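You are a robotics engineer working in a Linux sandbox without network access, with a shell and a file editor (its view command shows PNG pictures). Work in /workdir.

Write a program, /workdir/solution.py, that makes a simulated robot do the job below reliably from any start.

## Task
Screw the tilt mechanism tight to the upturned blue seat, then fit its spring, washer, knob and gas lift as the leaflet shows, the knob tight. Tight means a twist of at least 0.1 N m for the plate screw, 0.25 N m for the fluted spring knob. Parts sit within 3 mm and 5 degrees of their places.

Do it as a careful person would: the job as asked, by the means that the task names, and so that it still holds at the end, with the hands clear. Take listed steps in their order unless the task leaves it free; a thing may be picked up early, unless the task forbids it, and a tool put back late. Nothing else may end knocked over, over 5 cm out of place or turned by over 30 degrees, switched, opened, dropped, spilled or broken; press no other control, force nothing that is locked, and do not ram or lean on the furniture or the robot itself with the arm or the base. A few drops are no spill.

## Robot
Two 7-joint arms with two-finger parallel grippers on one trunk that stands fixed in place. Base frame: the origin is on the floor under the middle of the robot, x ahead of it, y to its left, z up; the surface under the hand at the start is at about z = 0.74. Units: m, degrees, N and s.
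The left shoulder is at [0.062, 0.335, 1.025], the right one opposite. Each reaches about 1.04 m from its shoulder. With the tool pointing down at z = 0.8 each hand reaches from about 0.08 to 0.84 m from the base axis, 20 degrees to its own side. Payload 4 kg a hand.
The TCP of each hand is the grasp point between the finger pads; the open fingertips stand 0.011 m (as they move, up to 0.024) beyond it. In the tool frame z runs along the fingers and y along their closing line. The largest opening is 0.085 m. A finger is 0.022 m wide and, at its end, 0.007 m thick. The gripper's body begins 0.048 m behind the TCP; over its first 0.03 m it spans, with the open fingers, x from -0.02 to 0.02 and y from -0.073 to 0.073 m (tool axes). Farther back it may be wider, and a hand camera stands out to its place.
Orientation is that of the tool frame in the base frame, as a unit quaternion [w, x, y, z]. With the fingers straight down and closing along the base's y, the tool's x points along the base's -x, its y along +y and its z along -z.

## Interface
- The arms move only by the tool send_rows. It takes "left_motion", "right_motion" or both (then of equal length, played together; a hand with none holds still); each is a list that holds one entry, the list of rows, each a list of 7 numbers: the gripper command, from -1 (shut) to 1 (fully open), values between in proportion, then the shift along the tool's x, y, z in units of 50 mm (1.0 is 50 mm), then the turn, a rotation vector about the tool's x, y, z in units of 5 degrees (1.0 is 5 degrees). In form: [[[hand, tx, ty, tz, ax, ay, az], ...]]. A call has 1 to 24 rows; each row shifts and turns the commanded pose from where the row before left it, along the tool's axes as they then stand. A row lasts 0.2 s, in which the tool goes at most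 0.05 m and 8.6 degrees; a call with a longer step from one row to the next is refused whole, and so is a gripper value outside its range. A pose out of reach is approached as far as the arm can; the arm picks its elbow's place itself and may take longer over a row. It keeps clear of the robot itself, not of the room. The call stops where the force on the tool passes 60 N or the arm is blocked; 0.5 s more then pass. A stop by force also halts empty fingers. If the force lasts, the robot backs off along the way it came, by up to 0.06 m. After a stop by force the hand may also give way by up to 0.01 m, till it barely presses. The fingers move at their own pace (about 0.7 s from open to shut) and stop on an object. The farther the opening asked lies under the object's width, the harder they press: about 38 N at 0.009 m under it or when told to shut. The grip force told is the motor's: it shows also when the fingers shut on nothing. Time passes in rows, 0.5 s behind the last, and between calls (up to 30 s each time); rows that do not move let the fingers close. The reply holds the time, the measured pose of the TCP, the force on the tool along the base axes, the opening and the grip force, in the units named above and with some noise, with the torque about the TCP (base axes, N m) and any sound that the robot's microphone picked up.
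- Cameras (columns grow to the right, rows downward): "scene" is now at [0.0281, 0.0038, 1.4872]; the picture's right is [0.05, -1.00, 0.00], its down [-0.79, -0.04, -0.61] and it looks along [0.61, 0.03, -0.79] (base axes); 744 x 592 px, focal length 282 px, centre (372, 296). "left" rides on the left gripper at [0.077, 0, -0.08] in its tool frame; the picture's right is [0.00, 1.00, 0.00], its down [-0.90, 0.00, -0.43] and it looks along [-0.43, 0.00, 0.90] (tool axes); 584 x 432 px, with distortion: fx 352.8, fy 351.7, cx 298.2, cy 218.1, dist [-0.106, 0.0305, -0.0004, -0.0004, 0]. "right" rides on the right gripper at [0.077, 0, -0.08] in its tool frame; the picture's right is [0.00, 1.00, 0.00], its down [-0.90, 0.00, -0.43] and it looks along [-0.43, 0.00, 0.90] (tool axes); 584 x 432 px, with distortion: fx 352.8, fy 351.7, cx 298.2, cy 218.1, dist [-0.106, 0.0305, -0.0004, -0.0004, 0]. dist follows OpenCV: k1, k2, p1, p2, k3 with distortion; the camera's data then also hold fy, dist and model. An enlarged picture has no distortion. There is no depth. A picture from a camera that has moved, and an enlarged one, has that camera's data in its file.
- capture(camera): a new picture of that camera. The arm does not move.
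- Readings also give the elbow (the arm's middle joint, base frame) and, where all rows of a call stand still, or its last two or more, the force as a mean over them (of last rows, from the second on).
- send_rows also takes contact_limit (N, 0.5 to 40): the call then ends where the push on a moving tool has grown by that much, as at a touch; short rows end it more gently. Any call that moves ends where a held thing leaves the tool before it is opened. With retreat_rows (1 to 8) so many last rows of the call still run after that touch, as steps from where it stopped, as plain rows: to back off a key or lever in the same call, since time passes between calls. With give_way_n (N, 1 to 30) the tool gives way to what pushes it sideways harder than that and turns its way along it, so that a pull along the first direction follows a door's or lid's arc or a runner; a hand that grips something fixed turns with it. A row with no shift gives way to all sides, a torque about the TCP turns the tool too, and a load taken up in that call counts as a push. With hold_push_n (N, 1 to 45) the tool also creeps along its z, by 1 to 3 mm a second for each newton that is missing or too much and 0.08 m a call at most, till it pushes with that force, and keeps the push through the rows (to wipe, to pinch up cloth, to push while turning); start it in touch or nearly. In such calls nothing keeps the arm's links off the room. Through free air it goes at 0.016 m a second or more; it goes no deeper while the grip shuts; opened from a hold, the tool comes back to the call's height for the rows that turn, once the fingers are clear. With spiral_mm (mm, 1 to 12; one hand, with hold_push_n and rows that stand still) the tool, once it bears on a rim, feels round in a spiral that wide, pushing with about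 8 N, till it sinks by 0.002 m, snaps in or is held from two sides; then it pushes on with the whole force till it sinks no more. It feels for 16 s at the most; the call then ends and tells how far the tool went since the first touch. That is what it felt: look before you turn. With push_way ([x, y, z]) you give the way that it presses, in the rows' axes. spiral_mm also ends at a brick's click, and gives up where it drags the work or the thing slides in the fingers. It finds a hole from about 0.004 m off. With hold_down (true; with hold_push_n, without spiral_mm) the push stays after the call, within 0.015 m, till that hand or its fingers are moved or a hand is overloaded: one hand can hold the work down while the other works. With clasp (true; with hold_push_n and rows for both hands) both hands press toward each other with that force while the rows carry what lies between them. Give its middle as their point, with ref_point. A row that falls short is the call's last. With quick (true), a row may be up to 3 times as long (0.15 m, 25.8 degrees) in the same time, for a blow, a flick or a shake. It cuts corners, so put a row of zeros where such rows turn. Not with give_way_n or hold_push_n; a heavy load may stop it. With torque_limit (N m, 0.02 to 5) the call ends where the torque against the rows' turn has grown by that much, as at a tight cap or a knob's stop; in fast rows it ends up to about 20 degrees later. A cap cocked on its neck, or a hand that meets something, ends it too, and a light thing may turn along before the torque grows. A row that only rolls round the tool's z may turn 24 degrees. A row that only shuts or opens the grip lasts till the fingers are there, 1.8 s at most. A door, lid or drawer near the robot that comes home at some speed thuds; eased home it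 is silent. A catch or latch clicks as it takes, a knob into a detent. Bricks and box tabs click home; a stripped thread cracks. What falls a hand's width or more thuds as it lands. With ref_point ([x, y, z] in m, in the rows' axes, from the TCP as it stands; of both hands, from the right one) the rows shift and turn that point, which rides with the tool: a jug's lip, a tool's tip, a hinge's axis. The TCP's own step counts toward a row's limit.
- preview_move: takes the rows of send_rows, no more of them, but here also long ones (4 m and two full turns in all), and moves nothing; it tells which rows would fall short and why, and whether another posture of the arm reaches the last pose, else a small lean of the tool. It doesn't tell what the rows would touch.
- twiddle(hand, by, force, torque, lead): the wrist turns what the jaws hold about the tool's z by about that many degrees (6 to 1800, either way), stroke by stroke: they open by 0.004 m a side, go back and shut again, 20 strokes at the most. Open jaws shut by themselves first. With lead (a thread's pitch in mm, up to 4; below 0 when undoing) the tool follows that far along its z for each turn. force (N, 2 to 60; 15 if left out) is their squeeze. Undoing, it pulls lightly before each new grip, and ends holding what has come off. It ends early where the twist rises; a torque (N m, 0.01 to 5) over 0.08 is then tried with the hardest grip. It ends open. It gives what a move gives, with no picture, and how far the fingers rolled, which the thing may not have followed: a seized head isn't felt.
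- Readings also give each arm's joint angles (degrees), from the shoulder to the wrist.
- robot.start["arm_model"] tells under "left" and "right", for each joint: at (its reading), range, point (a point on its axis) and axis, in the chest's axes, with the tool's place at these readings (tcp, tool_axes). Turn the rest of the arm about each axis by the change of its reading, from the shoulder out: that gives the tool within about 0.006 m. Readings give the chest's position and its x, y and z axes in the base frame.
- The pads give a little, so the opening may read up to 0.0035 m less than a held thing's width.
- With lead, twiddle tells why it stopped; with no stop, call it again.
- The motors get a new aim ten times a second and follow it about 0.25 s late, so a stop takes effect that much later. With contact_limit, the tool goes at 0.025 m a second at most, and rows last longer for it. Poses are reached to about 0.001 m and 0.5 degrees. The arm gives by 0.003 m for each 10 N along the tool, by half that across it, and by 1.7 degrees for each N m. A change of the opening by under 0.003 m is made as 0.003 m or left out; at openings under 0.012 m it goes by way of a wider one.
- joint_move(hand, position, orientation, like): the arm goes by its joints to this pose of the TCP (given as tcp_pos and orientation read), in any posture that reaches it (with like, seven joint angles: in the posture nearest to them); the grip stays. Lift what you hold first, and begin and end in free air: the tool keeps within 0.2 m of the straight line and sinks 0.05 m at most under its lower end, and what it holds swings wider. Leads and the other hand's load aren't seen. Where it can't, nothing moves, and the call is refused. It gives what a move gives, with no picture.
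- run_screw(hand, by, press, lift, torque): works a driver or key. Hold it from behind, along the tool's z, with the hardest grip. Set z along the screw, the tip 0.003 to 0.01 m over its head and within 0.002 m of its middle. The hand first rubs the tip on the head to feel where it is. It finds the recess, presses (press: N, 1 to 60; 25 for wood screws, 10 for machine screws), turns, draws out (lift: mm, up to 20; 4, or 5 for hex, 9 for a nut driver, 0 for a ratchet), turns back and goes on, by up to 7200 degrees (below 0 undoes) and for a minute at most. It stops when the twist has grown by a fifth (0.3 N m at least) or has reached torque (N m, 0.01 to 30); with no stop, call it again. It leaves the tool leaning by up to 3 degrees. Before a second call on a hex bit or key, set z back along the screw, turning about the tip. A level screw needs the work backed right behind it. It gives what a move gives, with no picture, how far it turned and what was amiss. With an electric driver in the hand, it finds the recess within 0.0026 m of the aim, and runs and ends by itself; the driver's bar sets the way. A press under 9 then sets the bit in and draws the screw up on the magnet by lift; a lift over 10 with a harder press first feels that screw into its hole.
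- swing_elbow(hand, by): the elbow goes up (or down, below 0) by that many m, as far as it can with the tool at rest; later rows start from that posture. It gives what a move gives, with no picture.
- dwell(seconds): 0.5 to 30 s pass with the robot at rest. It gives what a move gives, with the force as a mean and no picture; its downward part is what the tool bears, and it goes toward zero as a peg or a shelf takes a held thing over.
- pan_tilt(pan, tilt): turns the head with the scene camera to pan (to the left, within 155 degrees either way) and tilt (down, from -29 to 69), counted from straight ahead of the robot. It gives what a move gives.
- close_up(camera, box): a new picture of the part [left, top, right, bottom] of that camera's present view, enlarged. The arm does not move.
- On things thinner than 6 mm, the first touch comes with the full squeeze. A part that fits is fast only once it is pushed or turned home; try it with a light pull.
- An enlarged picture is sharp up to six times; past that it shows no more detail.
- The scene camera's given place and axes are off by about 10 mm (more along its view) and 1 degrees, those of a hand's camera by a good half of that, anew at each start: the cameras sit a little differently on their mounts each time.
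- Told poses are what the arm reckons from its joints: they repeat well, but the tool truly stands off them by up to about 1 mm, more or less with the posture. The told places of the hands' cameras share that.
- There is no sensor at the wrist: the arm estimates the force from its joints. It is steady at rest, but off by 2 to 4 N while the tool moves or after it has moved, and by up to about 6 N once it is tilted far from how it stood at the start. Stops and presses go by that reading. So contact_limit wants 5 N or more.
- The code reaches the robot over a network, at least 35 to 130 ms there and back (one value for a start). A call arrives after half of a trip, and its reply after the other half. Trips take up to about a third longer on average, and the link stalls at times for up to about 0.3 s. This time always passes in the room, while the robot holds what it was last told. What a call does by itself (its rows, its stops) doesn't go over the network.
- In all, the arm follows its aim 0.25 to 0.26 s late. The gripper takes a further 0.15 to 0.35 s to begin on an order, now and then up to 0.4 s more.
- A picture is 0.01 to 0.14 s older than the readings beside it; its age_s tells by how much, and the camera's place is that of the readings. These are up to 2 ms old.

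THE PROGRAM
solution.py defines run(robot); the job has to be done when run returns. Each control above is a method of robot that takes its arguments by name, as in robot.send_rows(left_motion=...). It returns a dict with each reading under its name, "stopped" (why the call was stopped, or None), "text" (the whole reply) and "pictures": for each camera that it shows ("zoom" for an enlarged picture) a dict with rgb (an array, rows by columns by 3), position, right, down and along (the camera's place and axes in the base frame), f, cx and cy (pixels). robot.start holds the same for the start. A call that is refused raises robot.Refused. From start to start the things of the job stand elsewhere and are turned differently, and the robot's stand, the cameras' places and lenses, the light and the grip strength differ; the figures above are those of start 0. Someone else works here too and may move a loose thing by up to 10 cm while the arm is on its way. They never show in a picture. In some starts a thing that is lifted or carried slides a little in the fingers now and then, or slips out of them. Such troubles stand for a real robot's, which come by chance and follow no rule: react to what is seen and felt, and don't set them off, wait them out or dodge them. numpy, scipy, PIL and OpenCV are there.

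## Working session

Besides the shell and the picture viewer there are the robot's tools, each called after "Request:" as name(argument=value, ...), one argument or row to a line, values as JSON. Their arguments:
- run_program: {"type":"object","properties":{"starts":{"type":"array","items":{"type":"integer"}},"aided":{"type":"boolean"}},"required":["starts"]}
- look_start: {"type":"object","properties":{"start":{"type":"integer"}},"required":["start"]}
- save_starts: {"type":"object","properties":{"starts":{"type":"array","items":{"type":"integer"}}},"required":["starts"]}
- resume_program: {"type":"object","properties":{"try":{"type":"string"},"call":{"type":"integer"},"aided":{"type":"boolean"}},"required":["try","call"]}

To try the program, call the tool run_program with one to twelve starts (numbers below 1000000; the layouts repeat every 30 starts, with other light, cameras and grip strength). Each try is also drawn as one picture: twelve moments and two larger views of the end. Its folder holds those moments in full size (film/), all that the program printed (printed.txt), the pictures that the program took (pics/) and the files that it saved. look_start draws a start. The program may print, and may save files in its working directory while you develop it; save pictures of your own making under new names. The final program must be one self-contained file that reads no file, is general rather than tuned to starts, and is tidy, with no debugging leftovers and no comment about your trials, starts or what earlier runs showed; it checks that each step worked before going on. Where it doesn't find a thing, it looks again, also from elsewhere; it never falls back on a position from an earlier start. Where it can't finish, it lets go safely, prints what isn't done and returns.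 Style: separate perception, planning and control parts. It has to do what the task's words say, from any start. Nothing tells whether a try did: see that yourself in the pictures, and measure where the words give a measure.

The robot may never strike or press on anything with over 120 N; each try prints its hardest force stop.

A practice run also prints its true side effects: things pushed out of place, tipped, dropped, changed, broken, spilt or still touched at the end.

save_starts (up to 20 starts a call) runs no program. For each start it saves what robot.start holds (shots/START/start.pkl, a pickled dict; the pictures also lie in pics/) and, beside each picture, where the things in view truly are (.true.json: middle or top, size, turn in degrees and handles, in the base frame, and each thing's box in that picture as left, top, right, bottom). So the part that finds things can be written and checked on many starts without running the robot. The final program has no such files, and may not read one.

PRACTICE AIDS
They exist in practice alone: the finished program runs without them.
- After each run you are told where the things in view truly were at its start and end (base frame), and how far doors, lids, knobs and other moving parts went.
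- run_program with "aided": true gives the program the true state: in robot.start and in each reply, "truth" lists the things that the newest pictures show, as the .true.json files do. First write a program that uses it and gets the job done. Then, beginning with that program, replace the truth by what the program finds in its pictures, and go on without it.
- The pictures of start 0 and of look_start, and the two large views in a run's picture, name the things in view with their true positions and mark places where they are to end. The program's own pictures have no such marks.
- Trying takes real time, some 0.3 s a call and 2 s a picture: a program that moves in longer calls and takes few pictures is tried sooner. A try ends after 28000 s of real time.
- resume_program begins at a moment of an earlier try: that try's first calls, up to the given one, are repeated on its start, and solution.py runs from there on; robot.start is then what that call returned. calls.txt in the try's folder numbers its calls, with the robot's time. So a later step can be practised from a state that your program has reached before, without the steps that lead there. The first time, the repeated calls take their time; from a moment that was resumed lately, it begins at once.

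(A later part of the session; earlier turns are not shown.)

```bash
cd /workdir && cat src/b2_calibrate.py src/c1_kin.py src/c2_world.py
```

```text
# ---- Where a hand's camera sits, from pictures of the finger pads ----

PAD_PICTURES = [(0.085, [64, 240, 236, 380]), (0.085, [358, 240, 530, 380]),
                (0.042, [166, 235, 430, 430]), (0.012, [196, 235, 400, 386])]


def pad_outline(opening):
    rear = pad_rear(opening)
    parts = []
    for side in (1, -1):
        face, inner, outer = (side * (opening / 2 + d) for d in (0.0, 1.54 * MM, 6.58 * MM))
        trimmed = outer - side * 0.5 * MM
        tip, end = rear + 35.19 * MM, rear + PAD_LENGTH
        parts += [line([0.011, inner, rear + MM], [0.011, inner, rear + 0.031], 12, side * Y),
                  line([0.011, outer, rear + MM], [0.011, outer, rear + 0.022], 10, -side * Y),
                  line([0.011, inner + side * 0.5 * MM, rear], [0.011, trimmed, rear], 8, UP),
                  line([0.0102, inner, tip], [0.0102, trimmed, tip], 8),
                  line([-0.011, face, rear + 0.008], [-0.011, face, rear + 0.030], 8),
                  line([-0.006, face, end], [0.006, face, end], 5)]
    return np.vstack(parts)


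def find_mount(pictures, openings):
    """The camera's pose in the tool frame, and how well the pads bear it out."""
    views = [View(picture, MOUNT) for picture in pictures]
    shifts = np.array(list(itertools.product(np.arange(-18, 18.1, 1.5) * MM, repeat=3)))
    merit = 0
    for view, opening in zip(views, openings):
        shifted = np.tile(pad_outline(opening)[::2], (len(shifts), 1, 1))
        shifted[..., :3] -= shifts[:, None]
        merit = merit + support(view, shifted, view.pixels(0.6 * MM, np.zeros(3)))

    def model(x, view):
        k = views.index(view)
        pads = pad_outline(openings[k] + x[6 + max(k - 1, 0)])
        return placed(pads, MOUNT @ MOUNT.nudged(x).inverse())

    x, share = fit_outline(
        views, model, np.r_[MOUNT.R.T @ shifts[np.argmax(merit)], np.zeros(6)],
        [0.005] * 3 + [0.01] * 3 + [0.05 * MM, 0.5 * MM, 0.5 * MM],
        np.array([2, 1.2, 0.6, 0.4, 0.3, 0.3]) * MM)
    return MOUNT.nudged(x), share

# ======================================================================================
# Planning
# ======================================================================================

JOINT_FREEDOM = np.array([1, 1, 0.15, 1, 1, 1, 1])


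class Kinematics:
    """The joint model of one arm; every method works on a batch of postures (radians)."""

    def __init__(self, model, chest):
        self.points = chest(model["point"])
        self.axes = unit(np.array(model["axis"]) @ chest.R.T)
        self.home = np.radians(model["at"])
        self.low, self.high = np.radians(model["range"]).T
        self.tool = chest @ Pose(model["tcp"], spin(rotvec(np.array(model["tool_axes"]).T)))
        self.shoulder = self.points[1]
        self.hand_length = norm(self.tool.p - self.points[5])
        self.skew = np.cross(np.eye(3)[None], self.axes[:, None])

    def stretch(self, pose):
        """How far the wrist is from the shoulder with the tool at the pose."""
        return norm(pose.p - self.hand_length * pose.axis - self.shoulder)

    def forward(self, q):
        """Tool positions, tool axes, Jacobians and joint positions."""
        R = np.tile(np.eye(3), (len(q), 1, 1))
        t = np.zeros((len(q), 3))
        joints, axes = [], []
        for point, axis, K, a in zip(self.points, self.axes, self.skew, (q - self.home).T):
            joints.append(R @ point + t)
            axes.append(R @ axis)
            a = a[:, None, None]
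            R = R @ (np.eye(3) + np.sin(a) * K + (1 - np.cos(a)) * (K @ K))
            t = joints[-1] - R @ point
        p = R @ self.tool.p + t
        joints, axes = np.stack(joints, 1), np.stack(axes, 1)
        jacobian = np.concatenate([np.cross(axes, p[:, None] - joints), axes], 2)
        return p, R @ self.tool.R, jacobian.transpose(0, 2, 1), joints

    def step(self, q, p, R, damping=1e-4, freedom=1.0):
        """One least-motion step toward the poses; also the error that stood before it."""
        now_p, now_R, J, _ = self.forward(q)
        error = np.concatenate([p - now_p, rotvec(R @ now_R.transpose(0, 2, 1))], 1)
        Jt = (J * freedom).transpose(0, 2, 1)
        dq = (Jt @ np.linalg.solve(J @ Jt + damping * np.eye(6), error[..., None]))[..., 0]
        dq /= np.maximum(1.0, np.abs(dq).max(1) / 0.5)[:, None]
        return q + dq, norm(error)

    def postures(self, pose, count=48):
        """Postures within the joints' ranges that put the tool at the pose."""
        rng = np.random.default_rng(0)
        q = rng.uniform(self.low, self.high, (count, 7))
        q[:, 0] *= 0.5
        q[:, 1] = rng.uniform(0.0, 1.1, count)
        q[:, 2] *= 0.45
        for _ in range(30):
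            q, error = self.step(q, pose.p, pose.R[None], 1e-3)
            q = wrap(q, 2 * np.pi)
            q[:, 3] = np.clip(q[:, 3], self.low[3], self.high[3] + 0.1)
        return q[(error < 2e-3) & (self.margin(q) > 0)]

    def margin(self, q):
        """Degrees left to the nearest end of a joint's range, a straight elbow being one."""
        room = np.degrees(np.minimum(q - self.low, self.high - q))
        room[:, 3] = np.minimum(room[:, 3], (np.degrees(q[:, 3]) - 6) / 1.5)
        return room.min(1)

    def comfort(self, q):
        """The margin, lessened where the elbow hangs low or swings in toward the trunk."""
        elbow = self.forward(q)[3][:, 3] - self.shoulder
        inward = -elbow[:, 1] * np.sign(self.shoulder[1])
        trunk = np.hypot(np.maximum(0.335 - inward, 0), np.maximum(elbow[:, 0], 0))
        return np.minimum.reduce([self.margin(q), (elbow[:, 2] - 0.08) * 150,
                                  (trunk - 0.17) * 200, (elbow[:, 0] + 0.2) * 150])

    def follow(self, q, poses):
        """Postures after straight moves through the poses, and the least comfort on the way."""
        least = self.comfort(q)
        for a, b in zip(poses, poses[1:]):
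            distance, degrees = a.gap(b)
            count = int(max(distance / 0.03, degrees / 6)) + 1
            for share in np.arange(1, count + 1) / count:
                pose = a.toward(b, share)
                before = q
                for _ in range(3):
                    q, error = self.step(q, pose.p, pose.R[None], freedom=JOINT_FREEDOM)
                whirl = np.degrees(np.abs(q - before).max(1))
                least = np.minimum.reduce([least, self.comfort(q), 50 - whirl,
                                           np.where(error < 2e-3, 90, -90)])
        return q, least



class World:
    """The things that have been found, and what stands round them."""

    def __init__(self):
        self.things = []
        self.fixtures = block(250, 1400, -1200, 1200, 0, TABLE / MM)

    def add(self, kind, pose):
        self.things.append(Thing(kind, pose))
        return self.things[-1]

    def surround(self, thing):
        self.fixtures = joined(self.fixtures, moved(SURROUNDINGS[thing.kind], thing.pose))

    def all(self, kind):
        return [thing for thing in self.things if thing.kind is kind]

    def obstacles(self, *ignored):
        return joined(self.fixtures, *(t.shape for t in self.things if t not in ignored))

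    def screens(self):
        """What is known and might be mistaken for a small part."""
        parts = [moved(DECOYS, thing.pose) for thing in self.all(MECHANISM)]
        parts += [thing.shape for thing in self.things if thing.kind not in (SEAT, MECHANISM, PARTS_BOARD)]
        return grown(joined(*parts), 1.5 * MM)

    def shift_work(self, change):
        """Moves the seat and all that is fitted to it."""
        for thing in self.things:
            if thing.fitted:
                thing.pose = change @ thing.pose

    def ground(self, points):
        """The height of whatever a small thing would rest on."""
        firm = (SEAT, MECHANISM, PARTS_BOARD)
        return height_at(self.obstacles(*(t for t in self.things if t.kind not in firm)), points)

    def free_spots(self, thing, count=3):
        """Level places round the parts board with nothing near them, the roomiest first."""
        board = self.all(PARTS_BOARD)[0].pose
        spots = board(grid(np.array([0.015, -0.07, 0]), 0.075, 0.15, 0.015).reshape(-1, 3))
        spots[:, 2] = self.ground(spots)
        rim = spots[:, None] + np.array(circle(thing.kind.radius + 0.02, 0, 12))
        spots = spots[np.ptp(self.ground(rim), axis=1) < MM]
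        space = sum(np.minimum(distance(self.obstacles(thing), spots + height * UP), height)
                    for height in (0.03, 0.06, 0.1))
        chosen = []
        for spot in spots[np.argsort(0.05 * norm(spots - board.p) - space)]:
            if len(chosen) < count and all(norm(spot - other) > 0.05 for other in chosen):
                chosen.append(spot)
        return chosen


@functools.cache
def hand_cloud(opening):
    """Points on the hand in the tool frame, each with the gap that it should keep."""
    pads, links = finger_shapes(opening)
    parts = [(pads, 4, 0.0), (links, 8, 2.0), (HAND_BODY[1:2], 25, 10.0),
             (np.delete(HAND_BODY, 1, 0), 14, 6.0)]
    return np.vstack([np.insert(skin(shape, spacing * MM), 3, gap * MM, 1)
                      for shape, spacing, gap in parts])


def laden_cloud(opening, kind=None, held=None):
    """The hand's points together with those of what it holds."""
    cloud = hand_cloud(round(opening, 3))
    return cloud if kind is None else np.vstack([cloud, np.insert(held(kind.skin), 3, 0, 1)])


def room(obstacles, cloud, pose):
    """The gap that a cloud has to spare at the pose, up to 30 mm."""
    points = pose(cloud[:, :3])
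    extent = np.einsum("nij,nj->ni", np.abs(obstacles[:, 3:12].reshape(-1, 3, 3)),
                       obstacles[:, 12:15]) + 0.04
    near = ((obstacles[:, :3] + extent > points.min(0))
            & (obstacles[:, :3] - extent < points.max(0))).all(1)
    return min(float((distance(obstacles[near], points) - cloud[:, 3]).min()), 0.03)


def in_sight(camera, points):
    """Whether the points lie well within a hand camera's picture."""
    local = camera.inverse()(points)
    return (np.abs(local[:, :2]) < local[:, 2:] * [0.68, 0.5]).all()


def between(poses, spacing, degrees):
    """Poses along straight moves through the given ones, those included."""
    yield poses[0]
    for a, b in zip(poses, poses[1:]):
        count = int((np.array(a.gap(b)) / (spacing, degrees)).max()) + 1
        yield from (a.toward(b, (k + 1) / count) for k in range(count))


def twist(a, b):
    """The turn about the vertical that brings the axes of a nearest to those of b."""
    change = b.R @ a.R.T
    return bearing([change[0, 0] + change[1, 1], change[1, 0] - change[0, 1]])


def sweep(points, a, b, degrees):
    """Poses along the points that go from a's axes to b's by that turn about the vertical."""
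    lengths = np.r_[0, np.cumsum(norm(np.diff(points, axis=0)) + 1e-6)]
    corners = lengths / lengths[-1]
    shares = np.unique(np.r_[corners, np.linspace(0, 1, int(abs(degrees) / 40) + 2)].round(4))
    unturned = Pose(b.p, turn(UP, -degrees) @ b.R)
    return [Pose([np.interp(share, corners, coordinate) for coordinate in np.transpose(points)],
                 turn(UP, share * degrees) @ a.toward(unturned, share).R) for share in shares]


def routes(obstacles, cloud, start, goal):
    """Ways from start to goal that rise, cross as low as is clear and come down."""
    short = twist(start, goal)
    turns = [short] + [short - 360 * np.sign(short)] * int(abs(short) > 60)
    near = norm(start.p - goal.p) < 0.07 and abs(short) < 20
    heights = min(start.p[2], goal.p[2]) + np.arange(0, 0.45, 0.02)
    for degrees, clearance in itertools.product(turns, [0.004] if near else [0.022, 0.009]):
        for z, back in itertools.product(heights, (None, 0.0, 0.035)):
            points = [level(pose.p, max(pose.p[2], z)) for pose in (start, goal)]
            if back is not None:
                x = min(start.p[0], goal.p[0]) - back
                points[1:1] = [np.array([x, *point[1:]]) for point in points]
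            crossing = sweep(points, start, goal, degrees)
            if all(room(obstacles, cloud, pose) >= clearance for pose in between(crossing, 0.02, 8)):
                yield crossing + [goal]
                break


class Reach:
    """What one arm can do."""

    ENOUGH = 7.0

    def __init__(self, kinematics):
        self.kinematics = kinematics

    def strain(self, pose):
        """Nought where the arm reaches easily, 1 at the ends of its range."""
        stretch = self.kinematics.stretch(pose)
        return max((stretch - 0.62) / 0.1, (0.36 - stretch) / 0.1, 0.0)

    def follows(self, posture, poses):
        return self.kinematics.follow(posture, poses)[1][0] > self.ENOUGH

    def posture_for(self, poses, near=None):
        """A posture at the first pose from which the arm can go through them all, or None."""
        if max(self.strain(pose) for pose in poses) > 1:
            return None
        postures = self.kinematics.postures(poses[0])
        postures = postures[self.kinematics.comfort(postures) > self.ENOUGH]
        if len(postures) == 0:
            return None
        comfort = self.kinematics.follow(postures, poses)[1]
        change = 0 if near is None else np.degrees(np.abs(postures - near).max(1))
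        best = np.argmax(np.minimum(comfort, 25) - change / 40 - 100 * (comfort <= self.ENOUGH))
        return postures[best] if comfort[best] > self.ENOUGH else None

    def attains(self, pose, rise):
        """Whether the arm can come from high up to over the pose, and down to it."""
        return self.posture_for([self.transit(pose), pose.shifted(rise * UP), pose]) is not None

    def toward(self, point):
        return bearing(point - self.kinematics.shoulder)

    def transit(self, pose):
        """The same axes high over everything, where the arm may change its posture."""
        wrist = self.kinematics.shoulder + 0.42 * heading(self.toward(pose.p))
        return Pose(level(wrist + self.kinematics.hand_length * pose.axis, 1.11), pose.R)

    def glimpses(self, obstacles, cloud, mount, carried, points, tool):
        """Two tool poses near the given one from which the points are seen past what is carried."""
        away = -unit(level(tool.R @ mount.p, 0))
        options = itertools.product((0, 0.015, 0.03, 0.045, 0.06, -0.02, -0.04, -0.06),
                                    (0, 0.015, 0.03, 0.05),
                                    ((20, -20), (12, -12), (35, 5), (-35, -5), (32, -32)))
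        for back, up, sides in sorted(options, key=lambda o: abs(o[0]) + 1.2 * o[1]
                                      + MM * norm(np.subtract(o[2], (20, -20)))):
            poses = [tool.shifted(back * away + up * UP + side * MM * tool.R[:, 1]) for side in sides]
            if all(in_sight(pose @ mount, points) and self.strain(pose) < 1
                   and room(obstacles, cloud, pose) > 0.003
                   and not hidden(joined(obstacles, moved(carried, pose)), points, pose(mount.p)).any()
                   for pose in poses):
                return poses
        return []

    def stands(self, obstacles, screens, cloud, mount, point, size, least, offsets, pitches):
        """Tool poses from which the camera sees the point, at offsets (sideways, back) in m."""
        options = itertools.product(enumerate(pitches), (0, 30, -30, 60, -60, 100, -100, 180),
                                    (0.0, 0.03, 0.06, 0.1))
        for (_, pitch), yaw, more in sorted(
                options, key=lambda o: o[0][0] * 0.6 + abs(o[1]) / 50 + o[2] / 0.035):
            yaw += self.toward(point) + 180 * (pitches[0] < 0)
            axes = tool_axes(yaw, pitch)
            middle = Pose(point - axes @ mount(UP * (least + more)), axes)
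            poses = [middle.shifted(side * axes[:, 1] + back * heading(yaw)) for side, back in offsets]
            eyes = [(pose @ mount).p for pose in poses]
            if (max(self.strain(pose) for pose in poses) < 1
                    and all(room(obstacles, cloud, pose) > 0.012 for pose in between(poses, 0.03, 9))
                    and not any(hidden(screens, point[None] + size * unit(eye - point), eye)[0]
                                for eye in eyes)
                    and self.posture_for(poses) is not None):
                return poses
        raise Failure("there is no place to look from")
```

```bash
cd /workdir && cat src/c3_grips.py src/d_control.py
```

```text
# ---- Grips, and how to take a round thing from one pose to another ----

class Grip:
    """A way to hold a thing: the tool's pose in its frame, and the point that the pads pinch."""

    def __init__(self, pivot, axes, inset, width, aside=0.0, play=10.0, cost=0.0):
        self.pivot, self.cost = np.array(pivot, float) * MM, cost
        self.width, self.opening = width * MM, min((width + play) * MM, WIDEST)
        pinch = np.array([aside * MM, 0, pad_rear(self.width) + PAD_LENGTH - inset * MM])
        self.tool = Pose(self.pivot - axes @ pinch, axes)


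MECHANISM_GRIPS = [Grip([0, -15, 13], tool_axes(-90, pitch), 4.5, 58, play=18, cost=pitch / 60)
                   for pitch in (12, 19, 26)]
DRIVER_GRIP = Grip([0, 0, 132], tool_axes(0, 45), 16, 42, play=28)
LIFT_GRIP = Grip([0, 0, 131], tool_axes(0, 45), 12, 49, play=30)


@functools.cache
def fitting_grips(kind):
    """Grips that leave the foot free to go into a hole or over the stud."""
    pitches = [0] + [sign * pitch for pitch in (15, 27, 35, 41, 47, 53) for sign in (1, -1)]
    if kind is SCREW:
        return [Grip([0, 0, 21.6], tool_axes(0, pitch), 3.0, 11, aside, play, cost + 0.1 * bool(aside))
                for pitch in pitches for aside in (0, 7.5, -7.5) for play, cost in ((10, 0), (5, 0.5))]
    height, inset = {SPRING: (31, 10), WASHER: (3.5, 2.6), KNOB: (30, 11)}[kind]
    return [Grip([0, 0, height], tool_axes(0, pitch), inset, kind.width / MM, aside, 14, abs(aside) / 20)
            for pitch in pitches for aside in ((0, 7, -7) if kind is WASHER else (0,))]


@functools.cache
def loose_grips(kind):
    """Grips that serve to lay a thing down somewhere else."""
    pitches = [sign * pitch for pitch in (45, 60, 75, 90, 110, 135, 160) for sign in (1, -1)]
    if kind is not SCREW:
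        return [Grip(kind.middle / MM + (kind is KNOB) * 8 * UP, tool_axes(0, pitch),
                     2.6 if kind is WASHER else 8, kind.width / MM, 0, 14) for pitch in pitches]
    sideways = [Grip([0, 0, height], turn(X, skew) @ tool_axes(0, pitch), inset, width, aside, play,
                     cost + abs(skew) / 15)
                for height, inset, width in ((21.6, 3.2, 11), (10, 2.2, 6)) for pitch in pitches
                for aside in (0, 7.5, -7.5) for play, cost in ((10, 0), (5, 0.5))
                for skew in ((0, 20, -20) if abs(pitch) in (75, 90) else (0,))]
    lengthwise = [Grip([0, 0, 12], turn(X, roll) @ tool_axes(yaw + skew, 0), 3.4, 24.5, aside, 7,
                       1.5 + abs(skew) / 15 + abs(aside) / 10)
                  for roll in (81, 100, 62) for yaw in (0, 180) for skew in (0, 16, -16)
                  for aside in (0, 6, -6, 8.5, -8.5)]
    return lengthwise + [grip for grip in sideways if room(
        kind.shape, laden_cloud(grip.opening), grip.tool) > MM and (grip.width > 0.01 or room(
            kind.shape, laden_cloud(grip.width + 3 * MM), grip.tool) > 0)]


def turned_round(pose, step=15):
    """A round thing's pose at all turns about its axis, starting with its y level."""
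    side = np.cross(UP, pose.axis) if 3 < pose.tilt < 177 else np.cross(pose.axis, X)
    side = unit(side)
    axes = np.column_stack([np.cross(side, pose.axis), side, pose.axis])
    return [Pose(pose.p, axes @ turn(UP, a)) for a in range(0, 360, step)]


def alike(thing):
    """The poses that a round thing may be taken to have; some are the same either way up."""
    poses = [thing.pose]
    if thing.kind in (SPRING, WASHER):
        poses.append(thing.pose.turned(turn(thing.pose.R[:, 0], 180), thing.middle))
    return poses


def hand_poses(reach, obstacles, grip, poses, count):
    """The best few (cost, tool pose) for a grip on a thing at any of the poses."""
    axes = np.array([pose.R for pose in poses]) @ grip.tool.R
    leans, rolls = np.degrees([np.arccos(np.clip(-axes[:, 2, 2], -1, 1)),
                               np.arcsin(np.clip(np.abs(axes[:, 2, 1]), 0, 1))])
    options = []
    for k in np.flatnonzero((leans < 63) & (rolls < 35)):
        tool = poses[k] @ grip.tool
        strain = reach.strain(tool)
        if strain < 1:
            options.append((grip.cost / 2 + (leans[k] / 45) ** 2 + (rolls[k] / 15) ** 2 + strain ** 2,
                            tool))
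    cloud, found = laden_cloud(grip.opening), []
    for cost, tool in sorted(options, key=lambda option: option[0]):
        spare = room(obstacles, cloud, tool.shifted(1.2 * MM * UP))
        if spare > 0 and all(room(obstacles, cloud, tool.shifted(z * UP)) > 0 for z in (0.012, 0.035)):
            found.append((cost + 1.5 / (1 + spare / MM), tool))
            if len(found) == count:
                break
    return found


Transfer = collections.namedtuple("Transfer", "cost side thing grip take leave")


def plan_transfer(reaches, world, things, grips, goals, rise, limit=np.inf):
    """The cheapest way to take one of the things to one of the goals, or None.

    rise is how far over the goal the thing has to arrive. Grips that have failed cost more.
    """
    leaves, options = {}, []
    for (side, reach), thing in itertools.product(reaches.items(), things):
        obstacles = world.obstacles(thing)
        poses = [pose for start in alike(thing) for pose in turned_round(start)]
        for grip in grips:
            takes = hand_poses(reach, obstacles, grip, poses, 4)
            if takes and (side, grip) not in leaves:
                leaves[side, grip] = hand_poses(reach, obstacles, grip, goals, 6)
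            doubt = 0.4 * len(thing.failed) + 1.5 * thing.failed.count(grip)
            options += [Transfer(doubt + first + second + abs(twist(take, leave)) / 300,
                                 side, thing, grip, take, leave)
                        for first, take in takes for second, leave in leaves[side, grip]]
    attains = functools.cache(lambda side, pose, rise: reaches[side].attains(pose, rise))
    for option in sorted(options, key=lambda option: option.cost):
        if (option.cost < limit and attains(option.side, option.take, 0.035)
                and attains(option.side, option.leave, rise)):
            return option
    return None


def resting_poses(reach, world, thing):
    """Poses at free spots from which a thing is easily taken up again."""
    kind, poses = thing.kind, []
    tilt = 90 if kind is not SCREW else np.clip(thing.pose.tilt - 55, 81, None)
    for spot in world.free_spots(thing):
        if kind is not SCREW and thing.pose.tilt < 120:
            poses += turned_round(Pose(spot))
            continue
        for yaw in (0, 35, -35):
            pose = leaning(kind, spot, turn(UP, reach.toward(spot) + 180 + yaw) @ turn(Y, tilt) @ UP)
            poses += turned_round(pose.shifted((spot[2] + MM - pose(kind.skin)[:, 2].min()) * UP))
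    return poses


def plan_fitting(reaches, world, things, goal, rise):
    """The next move toward having one of the things at the goal, and whether it ends there.

    A thing that cannot go there directly is first laid down where it can be taken better.
    """
    kind = things[0].kind
    direct = plan_transfer(reaches, world, things, fitting_grips(kind), turned_round(goal), rise)
    if direct and direct.cost < 4.5 + direct.thing.moves:
        return direct, True
    plans = [plan_transfer(reaches, world, [thing], loose_grips(kind) + fitting_grips(kind),
                           resting_poses(reaches["right"], world, thing), 0.012)
             for thing in things if thing.moves <= min(other.moves for other in things) + 1]
    if any(plans):
        return min(filter(None, plans), key=lambda plan: plan.cost + plan.thing.moves), False
    if direct:
        return direct, True
    raise Failure(f"no way was found to take the {kind.name}")


def plan_turn(reach, obstacles, grip, pose, rise, turns=None):
    """The easiest tool pose for a grip on an upright thing that may face any way."""
    for _, tool in hand_poses(reach, obstacles, grip, turns or turned_round(pose), 8):
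        if reach.attains(tool, rise):
            return tool
    raise Failure("the place is out of reach")


def plan_stroke(reaches, obstacles, knob):
    """The arm, the grip and the tool poses of a long clockwise stroke round the knob's axis."""
    for pitch, span in ((0, 150), (-12, 120), (-20, 120), (12, 90), (-28, 90), (20, 60), (-36, 60)):
        grip = Grip([0, 0, 30], tool_axes(0, pitch), 11, 53, play=15)
        strokes = [(side, [Pose(knob, turn(UP, first - a)) @ grip.tool for a in range(0, span + 1, 30)])
                   for side in reaches for first in range(0, 360, 20)]
        strokes.sort(key=lambda stroke: max(map(reaches[stroke[0]].strain, stroke[1])))
        for side, poses in strokes:
            if (max(map(reaches[side].strain, poses)) < 0.9
                    and all(room(obstacles, laden_cloud(grip.opening), pose) > 0 for pose in poses)
                    and reaches[side].posture_for([poses[0].shifted(0.04 * UP), *poses]) is not None):
                return side, grip, poses
    raise Failure("the knob is out of reach")


# ======================================================================================
# Control
# ======================================================================================

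ROW_SHIFT, ROW_TURN, MOST_ROWS = 0.05, 5.0, 24
HAND_PICTURE = dict(f=352.0, centre=np.array([298.0, 218.0]), size=np.array([584, 432]))


class Link:
    """The robot together with its newest readings."""

    def __init__(self, robot):
        self.robot = robot
        self.readings = robot.start

    def call(self, control, **arguments):
        try:
            reply = getattr(self.robot, control)(**arguments)
        except self.robot.Refused as refusal:
            raise Failure(f"{control} was refused: {refusal}") from refusal
        if "left_tcp_pos" in reply:
            self.readings = reply
        return reply

    def close_up(self, camera, box):
        return self.call("close_up", camera=camera, box=[int(v) for v in box])["pictures"]["zoom"]

    def overview(self, corners):
        """The scene camera's view of the space between the corners."""
        picture = self.call("capture", camera="scene")["pictures"]["scene"]
        view = View(picture, camera_pose(picture))
        uv = view.project(corners).clip(0, view.size)
        picture = self.close_up("scene", np.r_[uv.min(0), uv.max(0)])
        return View(picture, camera_pose(picture))


class Arm:
    """One arm with its jaws and its camera."""

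    def __init__(self, link, side, model):
        self.link, self.side = link, side
        chest = Pose(link.readings["chest position"], np.array(link.readings["chest axes"]).T)
        self.kinematics = Kinematics(model, chest)
        self.asked = self.opening
        self.mount = MOUNT

    def read(self, name):
        return np.array(self.link.readings[f"{self.side}_{name}"], float)

    @property
    def pose(self):
        axes = Rotation.from_quat(np.roll(self.read("orientation"), -1)).as_matrix()
        return Pose(self.read("tcp_pos"), axes)

    @property
    def posture(self):
        return np.radians(self.read("joint angles"))[None]

    @property
    def opening(self):
        return float(self.read("opening"))

    @property
    def force(self):
        return self.read("contact_force")

    # ---- Moving ----

    def row(self, step=Pose()):
        jaws = float(np.clip(2 * self.asked / WIDEST - 1, -1, 1))
        return [jaws, *(step.p / ROW_SHIFT).tolist(),
                *(np.degrees(rotvec(step.R)) / ROW_TURN).tolist()]

    def rows(self, poses, pace):
        """Rows along straight lines through the poses, at a share of the top speed."""
        rows, start = [], self.pose
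        for goal in poses:
            distance, degrees = start.gap(goal)
            count = int(max(distance / 0.048, degrees / 8.2) / pace) + 1
            marks = [start.toward(goal, k / count) for k in range(count + 1)]
            rows += [self.row(a.inverse() @ b) for a, b in zip(marks, marks[1:])]
            start = goal
        return rows

    def send(self, rows, **options):
        for first in range(0, len(rows), MOST_ROWS):
            motion = {f"{self.side}_motion": [rows[first:first + MOST_ROWS]]}
            reply = self.link.call("send_rows", **motion, **options)
            if reply["stopped"]:
                break
        return reply

    def move(self, *poses, pace=0.8, within=2 * MM, **options):
        """Goes through the poses and ends at rest on the last."""
        for _ in range(3):
            stop = self.send(self.rows(poses, pace) + [self.row()], **options)["stopped"]
            if stop:
                raise Failure(f"the {self.side} arm was stopped: {stop}")
            poses = poses[-1:]
            distance, degrees = self.pose.gap(poses[0])
            if distance < within and degrees < max(0.5, within / MM):
                return
            if distance > 0.03 or degrees > 10:
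                break
        if distance > max(within, 2 * MM) or degrees > 2:
            raise Failure(f"the {self.side} arm fell short by {distance / MM:.0f} mm")

    def can_follow(self, poses):
        """Whether the robot itself finds straight moves through the poses within reach."""
        marks = [self.pose, *poses][:MOST_ROWS + 1]
        rows = [self.row(a.inverse() @ b) for a, b in zip(marks, marks[1:])]
        try:
            reply = self.link.call("preview_move", **{f"{self.side}_motion": [rows]})
        except Failure:
            return False
        return "would fall short" not in str(reply)

    def shift(self, offset, **options):
        self.move(self.pose.shifted(offset), **options)

    def feel(self, offset, limit=6.0, speed=0.01):
        """Creeps by the offset; tells whether a touch ended it."""
        rows = self.rows([self.pose.shifted(offset)], speed * 0.2 / 0.048)
        return bool(self.send(rows, contact_limit=limit)["stopped"])

    def press(self, force, seconds, way=-UP, **options):
        """Pushes with that force along a way given in base axes."""
        return self.send([self.row()] * max(1, round(seconds / 0.2)), hold_push_n=force,
                         push_way=(self.pose.R.T @ way).tolist(), **options)

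    def jaws(self, opening):
        self.asked = float(np.clip(opening, 0.0, WIDEST))
        self.send([self.row()])
        return self.opening

    def swing_to(self, pose, posture):
        quaternion = np.roll(Rotation.from_matrix(pose.R).as_quat(), 1)
        reply = self.link.call("joint_move", hand=self.side, position=pose.p.tolist(),
                               orientation=quaternion.tolist(), like=np.degrees(posture).tolist())
        if reply["stopped"]:
            raise Failure(f"the {self.side} arm was stopped: {reply['stopped']}")

    # ---- Looking ----

    def calibrate(self):
        """Finds where the camera sits from pictures of the pads at known openings."""
        pictures, openings = [], []
        for opening, box in PAD_PICTURES:
            if abs(opening - self.opening) > 2 * MM:
                self.jaws(opening)
            pictures.append(self.link.close_up(self.side, box))
            openings.append(self.opening)
        mount, share = find_mount(pictures, openings)
        if share > 0.55:
            self.mount = mount
        return share > 0.55

    def look(self, point=None, half=0.05):
        """A view of the surroundings of the point, or all that the camera sees."""
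        size = HAND_PICTURE["size"]
        middle, reach = size / 2, size / 2
        if point is not None:
            local = (self.pose @ self.mount).inverse()(point)
            scale = HAND_PICTURE["f"] / max(local[2], 0.03)
            reach = size / 2 * np.clip(2 * scale * half / size[1], 1 / 6, 1)
            middle = np.clip(HAND_PICTURE["centre"] + scale * local[:2], reach, size - reach)
        picture = self.link.close_up(self.side, np.r_[middle - reach, middle + reach].round())
        tool = Pose(self.pose.p, camera_pose(picture).R @ MOUNT.R.T)
        fingers = grown(joined(*finger_shapes(self.opening)), 0.5 * MM)
        return View(picture, tool @ self.mount).without(moved(fingers, tool))
```

```bash
cd /workdir && cat src/e_worker.py
```

```text
class Worker:
    """An arm that knows the world: it travels, looks at things, takes them and puts them down."""

    HOPS = [radius * MM * heading(a) for radius, step in ((0, 360), (1.7, 60), (3.2, 30))
            for a in range(0, 360, step)]

    def __init__(self, arm, world):
        self.arm, self.world = arm, world
        self.reach = Reach(arm.kinematics)
        self.load = self.grip = self.held = self.source = None
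        self.parked = False

    @property
    def obstacles(self):
        return self.world.obstacles(self.load)

    @property
    def cloud(self):
        return laden_cloud(self.arm.opening, self.load and self.load.kind, self.held)

    @property
    def holding(self):
        return self.load is not None and abs(self.arm.opening - self.grip.width) < 4.5 * MM

    # ---- Travelling ----

    def travel(self, goal, then=()):
        """Goes round all obstacles to the goal, in a posture that suits the poses to follow."""
        self.parked = False
        if self._go(goal, then):
            return
        high = self.reach.transit(goal)
        for poses, route in itertools.product((then, then[:1], ()),
                                              routes(self.obstacles, self.cloud, high, goal)):
            posture = self.reach.posture_for([high, *route, *poses], self.arm.posture)
            if posture is not None:
                self._rise()
                self.arm.swing_to(high, posture)
                if self._go(goal, (), strict=False):
                    return
        raise Failure(f"the {self.arm.side} arm finds no way")

    def _go(self, goal, then, strict=True):
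        arm, pace = self.arm, 0.6 if self.load else 0.85
        for route in routes(self.obstacles, self.cloud, arm.pose, goal):
            easy = not strict or self.reach.follows(arm.posture, [arm.pose, *route, *then])
            if easy and arm.can_follow(route) and (not then or arm.can_follow([*route, *then])):
                for leg in (route[:1], route[1:-1], route[-1:]):
                    if any(np.array(arm.pose.gap(leg[-1])) > (MM, 0.5)):
                        arm.move(*leg, pace=pace)
                return True
        return False

    def _rise(self):
        pose = self.arm.pose
        if pose.p[2] > 1.09:
            return
        upright = Pose(pose.p, tool_axes(twist(Pose(R=tool_axes(0, 0)), pose), 0))
        goals = [self.reach.transit(pose), Pose(level(pose.p, 1.1), pose.R), self.reach.transit(upright)]
        if not any(self._go(goal, (), strict=False) for goal in goals):
            for _ in range(3):
                pose = self.arm.pose
                self.arm.send(self.arm.rows([Pose(level(pose.p, 1.1), pose.R)], 0.5), contact_limit=20)
            if self.arm.pose.p[2] < 1.03:
                raise Failure(f"the {self.arm.side} arm cannot rise")

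    def spread(self, opening):
        """Sets the empty jaws, rising first where they lack the room for it."""
        pose, before = self.arm.pose, self.arm.opening
        if abs(opening - before) < 3 * MM:
            return
        clouds = [laden_cloud(width) for width in np.linspace(before, opening, 5)[1:]]
        for rise in np.arange(0, 0.3, 0.02) if opening > before else [0]:
            if all(room(self.obstacles, cloud, pose.shifted(rise * UP)) > 0.012 for cloud in clouds):
                break
        if rise:
            self.travel(pose.shifted(rise * UP))
        self.arm.jaws(opening)

    def park(self):
        if not self.parked:
            side = np.sign(self.arm.kinematics.shoulder[1])
            self.travel(Pose([0.40, 0.47 * side, 1.14], tool_axes(180, -10)))
            self.parked = True

    # ---- Looking ----

    def survey(self, point, distance, offsets, shots, pitches=(-25, -10, -40, 5), subject=None):
        """Views from a few stands round a point; shots lists the (point, half) to take at each."""
        if not self.load:
            self.spread(WIDEST)
        poses = self.reach.stands(self.obstacles, self.world.obstacles(self.load, subject), self.cloud,
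                                  self.arm.mount, point, 0.025 if subject else 0.01, distance, offsets, pitches)
        self.travel(poses[0], poses[1:])
        return self._shoot(poses, shots)

    def _shoot(self, poses, shots):
        views = []
        for pose in poses:
            if self.arm.pose.gap(pose)[0] > 2 * MM:
                self.arm.move(pose, pace=0.6)
            views += [self.arm.look(*shot) for shot in shots]
        return views

    def glimpse(self, point, radius, tool, then=()):
        """Two views of a place from near a tool pose, with the fingers and their load left out."""
        load = moved(grown(self.load.kind.shape, MM), self.held) if self.load else NOTHING
        carried = joined(*finger_shapes(self.arm.opening), load)
        points = point + np.array(circle(radius, 1.5 * MM, 6))
        poses = self.reach.glimpses(self.obstacles, self.cloud, self.arm.mount, carried, points, tool)
        self.travel([*poses, tool][0], [*poses[1:], tool, *then])
        views = self._shoot(poses, [(point, radius + 0.022)])
        return [view.without(moved(load, pose)) for view, pose in zip(views, poses)]

    def check_load(self):
        """Looks how the load now sits in the fingers."""
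        kind, tool = self.load.kind, self.arm.pose
        if not self.holding:
            raise Failure(f"the {kind.name} has left the fingers")
        pose = tool @ self.held
        middle = level([0, 0], min(self.grip.pivot[2], kind.length) / 2)
        view = self.arm.look(pose(middle), middle[2] + kind.width / 2 + 0.008)
        pose, merit = find_held(view, kind, pose, self.grip.pivot)
        if merit > 0.2:
            self.held = tool.inverse() @ pose

    # ---- Taking and leaving ----

    def take(self, thing, grip, tool):
        """Closes in from where the hand stands, and grips."""
        arm = self.arm
        thing.sure = False
        thing.failed.append(grip)
        self.grip = grip
        arm.jaws(grip.opening)
        way = tool.p - arm.pose.p
        if norm(way) > 0.03:
            arm.move(tool.shifted(-0.025 * unit(way)), pace=0.4)
        arm.move(tool.shifted(-0.012 * unit(way)), pace=0.3, within=0.5 * MM)
        if arm.feel(tool.p - arm.pose.p, 9, 0.02) and arm.pose.gap(tool)[0] > 3 * MM:
            raise Failure(f"something is in the way of the fingers at the {thing.kind.name}")
        arm.jaws(max(grip.width - 0.014, 0))
        self.load, self.source = thing, arm.pose
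        self.held = grip.tool.inverse()
        if not self.holding:
            raise Failure(f"the {thing.kind.name} was missed")

    def tool_for(self, foot):
        """The tool pose near the present one that has the load upright with its foot there."""
        return Pose(foot, (self.arm.pose @ self.held).levelled().R) @ self.held.inverse()

    @property
    def foot(self):
        return (self.arm.pose @ self.held).p

    def lower(self, z, speed=0.012):
        """Lowers the load's foot to a height, or till it rests; returns the height reached."""
        for limit, share in ((5.0, 1.0), (6.0, 0.5)):
            way = (z - self.foot[2]) * UP
            if way[2] > -MM or not self.arm.feel(way, limit, share * speed):
                break
        if not self.holding:
            raise Failure(f"the {self.load.kind.name} has left the fingers")
        return self.foot[2]

    def insert(self, mouth, depth, enough, hops, speed=0.008):
        """Taps for a way in round the mouth; tells whether the foot went in far enough."""
        clear = mouth[2] + 2.5 * MM
        for hop in hops:
            if self.foot[2] < clear - MM:
                self.arm.shift((clear - self.foot[2]) * UP, pace=0.2)
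            self.arm.move(self.tool_for(level(mouth + hop, clear)), pace=0.25, within=0.6 * MM)
            self.arm.feel((mouth[2] - 0.008 - self.foot[2]) * UP, 5.0, 0.004)
            if self.foot[2] > mouth[2] + 1.2 * MM:
                self.arm.feel((mouth[2] - 0.008 - self.foot[2]) * UP, 5.0, 0.004)
            if self.foot[2] < mouth[2] - 0.005 and self.lower(mouth[2] - depth, speed) < mouth[2] - enough:
                return True
            clear = np.clip(self.foot[2] + 2.0 * MM, clear, mouth[2] + 0.006)
        self.arm.shift((mouth[2] + 0.012 - self.foot[2]) * UP, pace=0.2)
        return False

    def drive(self, head):
        """Presses the driver's bit into a screw's head; tells whether the clutch has clicked."""
        arm = self.arm
        self.travel(self.tool_for(head + 0.012 * UP))
        arm.move(self.tool_for(head + 0.003 * UP), pace=0.25, within=0.5 * MM)
        arm.feel(-0.007 * UP, 5, 0.006)
        heights, clicked = [self.foot[2]], False
        while not clicked and (len(heights) < 4 or heights[-4] - heights[-1] > 0.6 * MM):
            clicked = "click" in arm.press(10, 2)["text"]
            heights.append(self.foot[2])
        eased = arm.pose.turned(turn(UP, 4), self.foot).shifted(0.006 * UP)
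        arm.send(arm.rows([eased], 0.2))
        arm.shift(0.02 * UP, pace=0.2, within=0.012)
        return clicked

    def wind(self, grip, stroke, travel):
        """Turns the knob stroke by stroke, following it down; tells whether it came to a firm stop."""
        arm, turned, stops = self.arm, 0.0, 0
        self.spread(grip.opening)
        self.travel(stroke[0].shifted(0.04 * UP), stroke)
        self.grip = grip
        while stops < 2 and turned < (travel / KNOB_PITCH + 2) * 360:
            poses = [tool.shifted(-min(turned / 360 * KNOB_PITCH, travel) * UP) for tool in stroke]
            arm.move(poses[0], pace=0.4, within=MM)
            if abs(arm.jaws(grip.width - 0.006) - grip.width) > 0.006:
                break
            stopped = arm.send(arm.rows(poses[1:], 0.15 if stops else 0.7), torque_limit=0.5)["stopped"]
            gained = -twist(poses[0], arm.pose) % 360 if stopped else 30 * (len(poses) - 1)
            turned += gained
            stops = (stops + 1 if gained < 25 else 1) if stopped else 0
            arm.jaws(grip.opening)
            arm.move(*poses[int(gained // 30)::-1], pace=1.0)
        self.release()
        return stops == 2

    def release(self):
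        """Opens the jaws and draws the hand off."""
        if self.load:
            self.load.pose = self.arm.pose @ self.held
        self.load = None
        self.arm.jaws(self.grip.opening)
        tall = self.grip in (DRIVER_GRIP, LIFT_GRIP)
        away = -0.07 * unit(level(self.arm.pose.axis, 0)) + 0.02 * UP if tall else 0.035 * UP
        self.arm.shift(away, pace=0.35, within=5 * MM)

    def set_down(self, tool):
        """Carries the load to a tool pose, lowers it till it rests, and lets go."""
        high = 0.075 if self.load.kind is DRIVER else 0.05 if self.load.kind is GAS_LIFT else 0.012
        self.travel(tool.shifted(high * UP), [tool])
        self.arm.move(tool.shifted(high * UP), within=0.4 * MM)
        self.lower((tool @ self.held).p[2] - 0.003, 0.02)
        self.release()

    def recover(self):
        """After a mishap: puts back what is still held, and draws the hand off."""
        if self.holding:
            try:
                self.arm.shift(0.02 * UP, pace=0.3, within=5 * MM)
                return self.set_down(self.source)
            except Failure:
                if self.holding:
                    self.lower(TABLE, 0.025)
        if self.grip and room(self.world.obstacles(), self.cloud, self.arm.pose) < 0.01 or self.load:
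            self.release()
```

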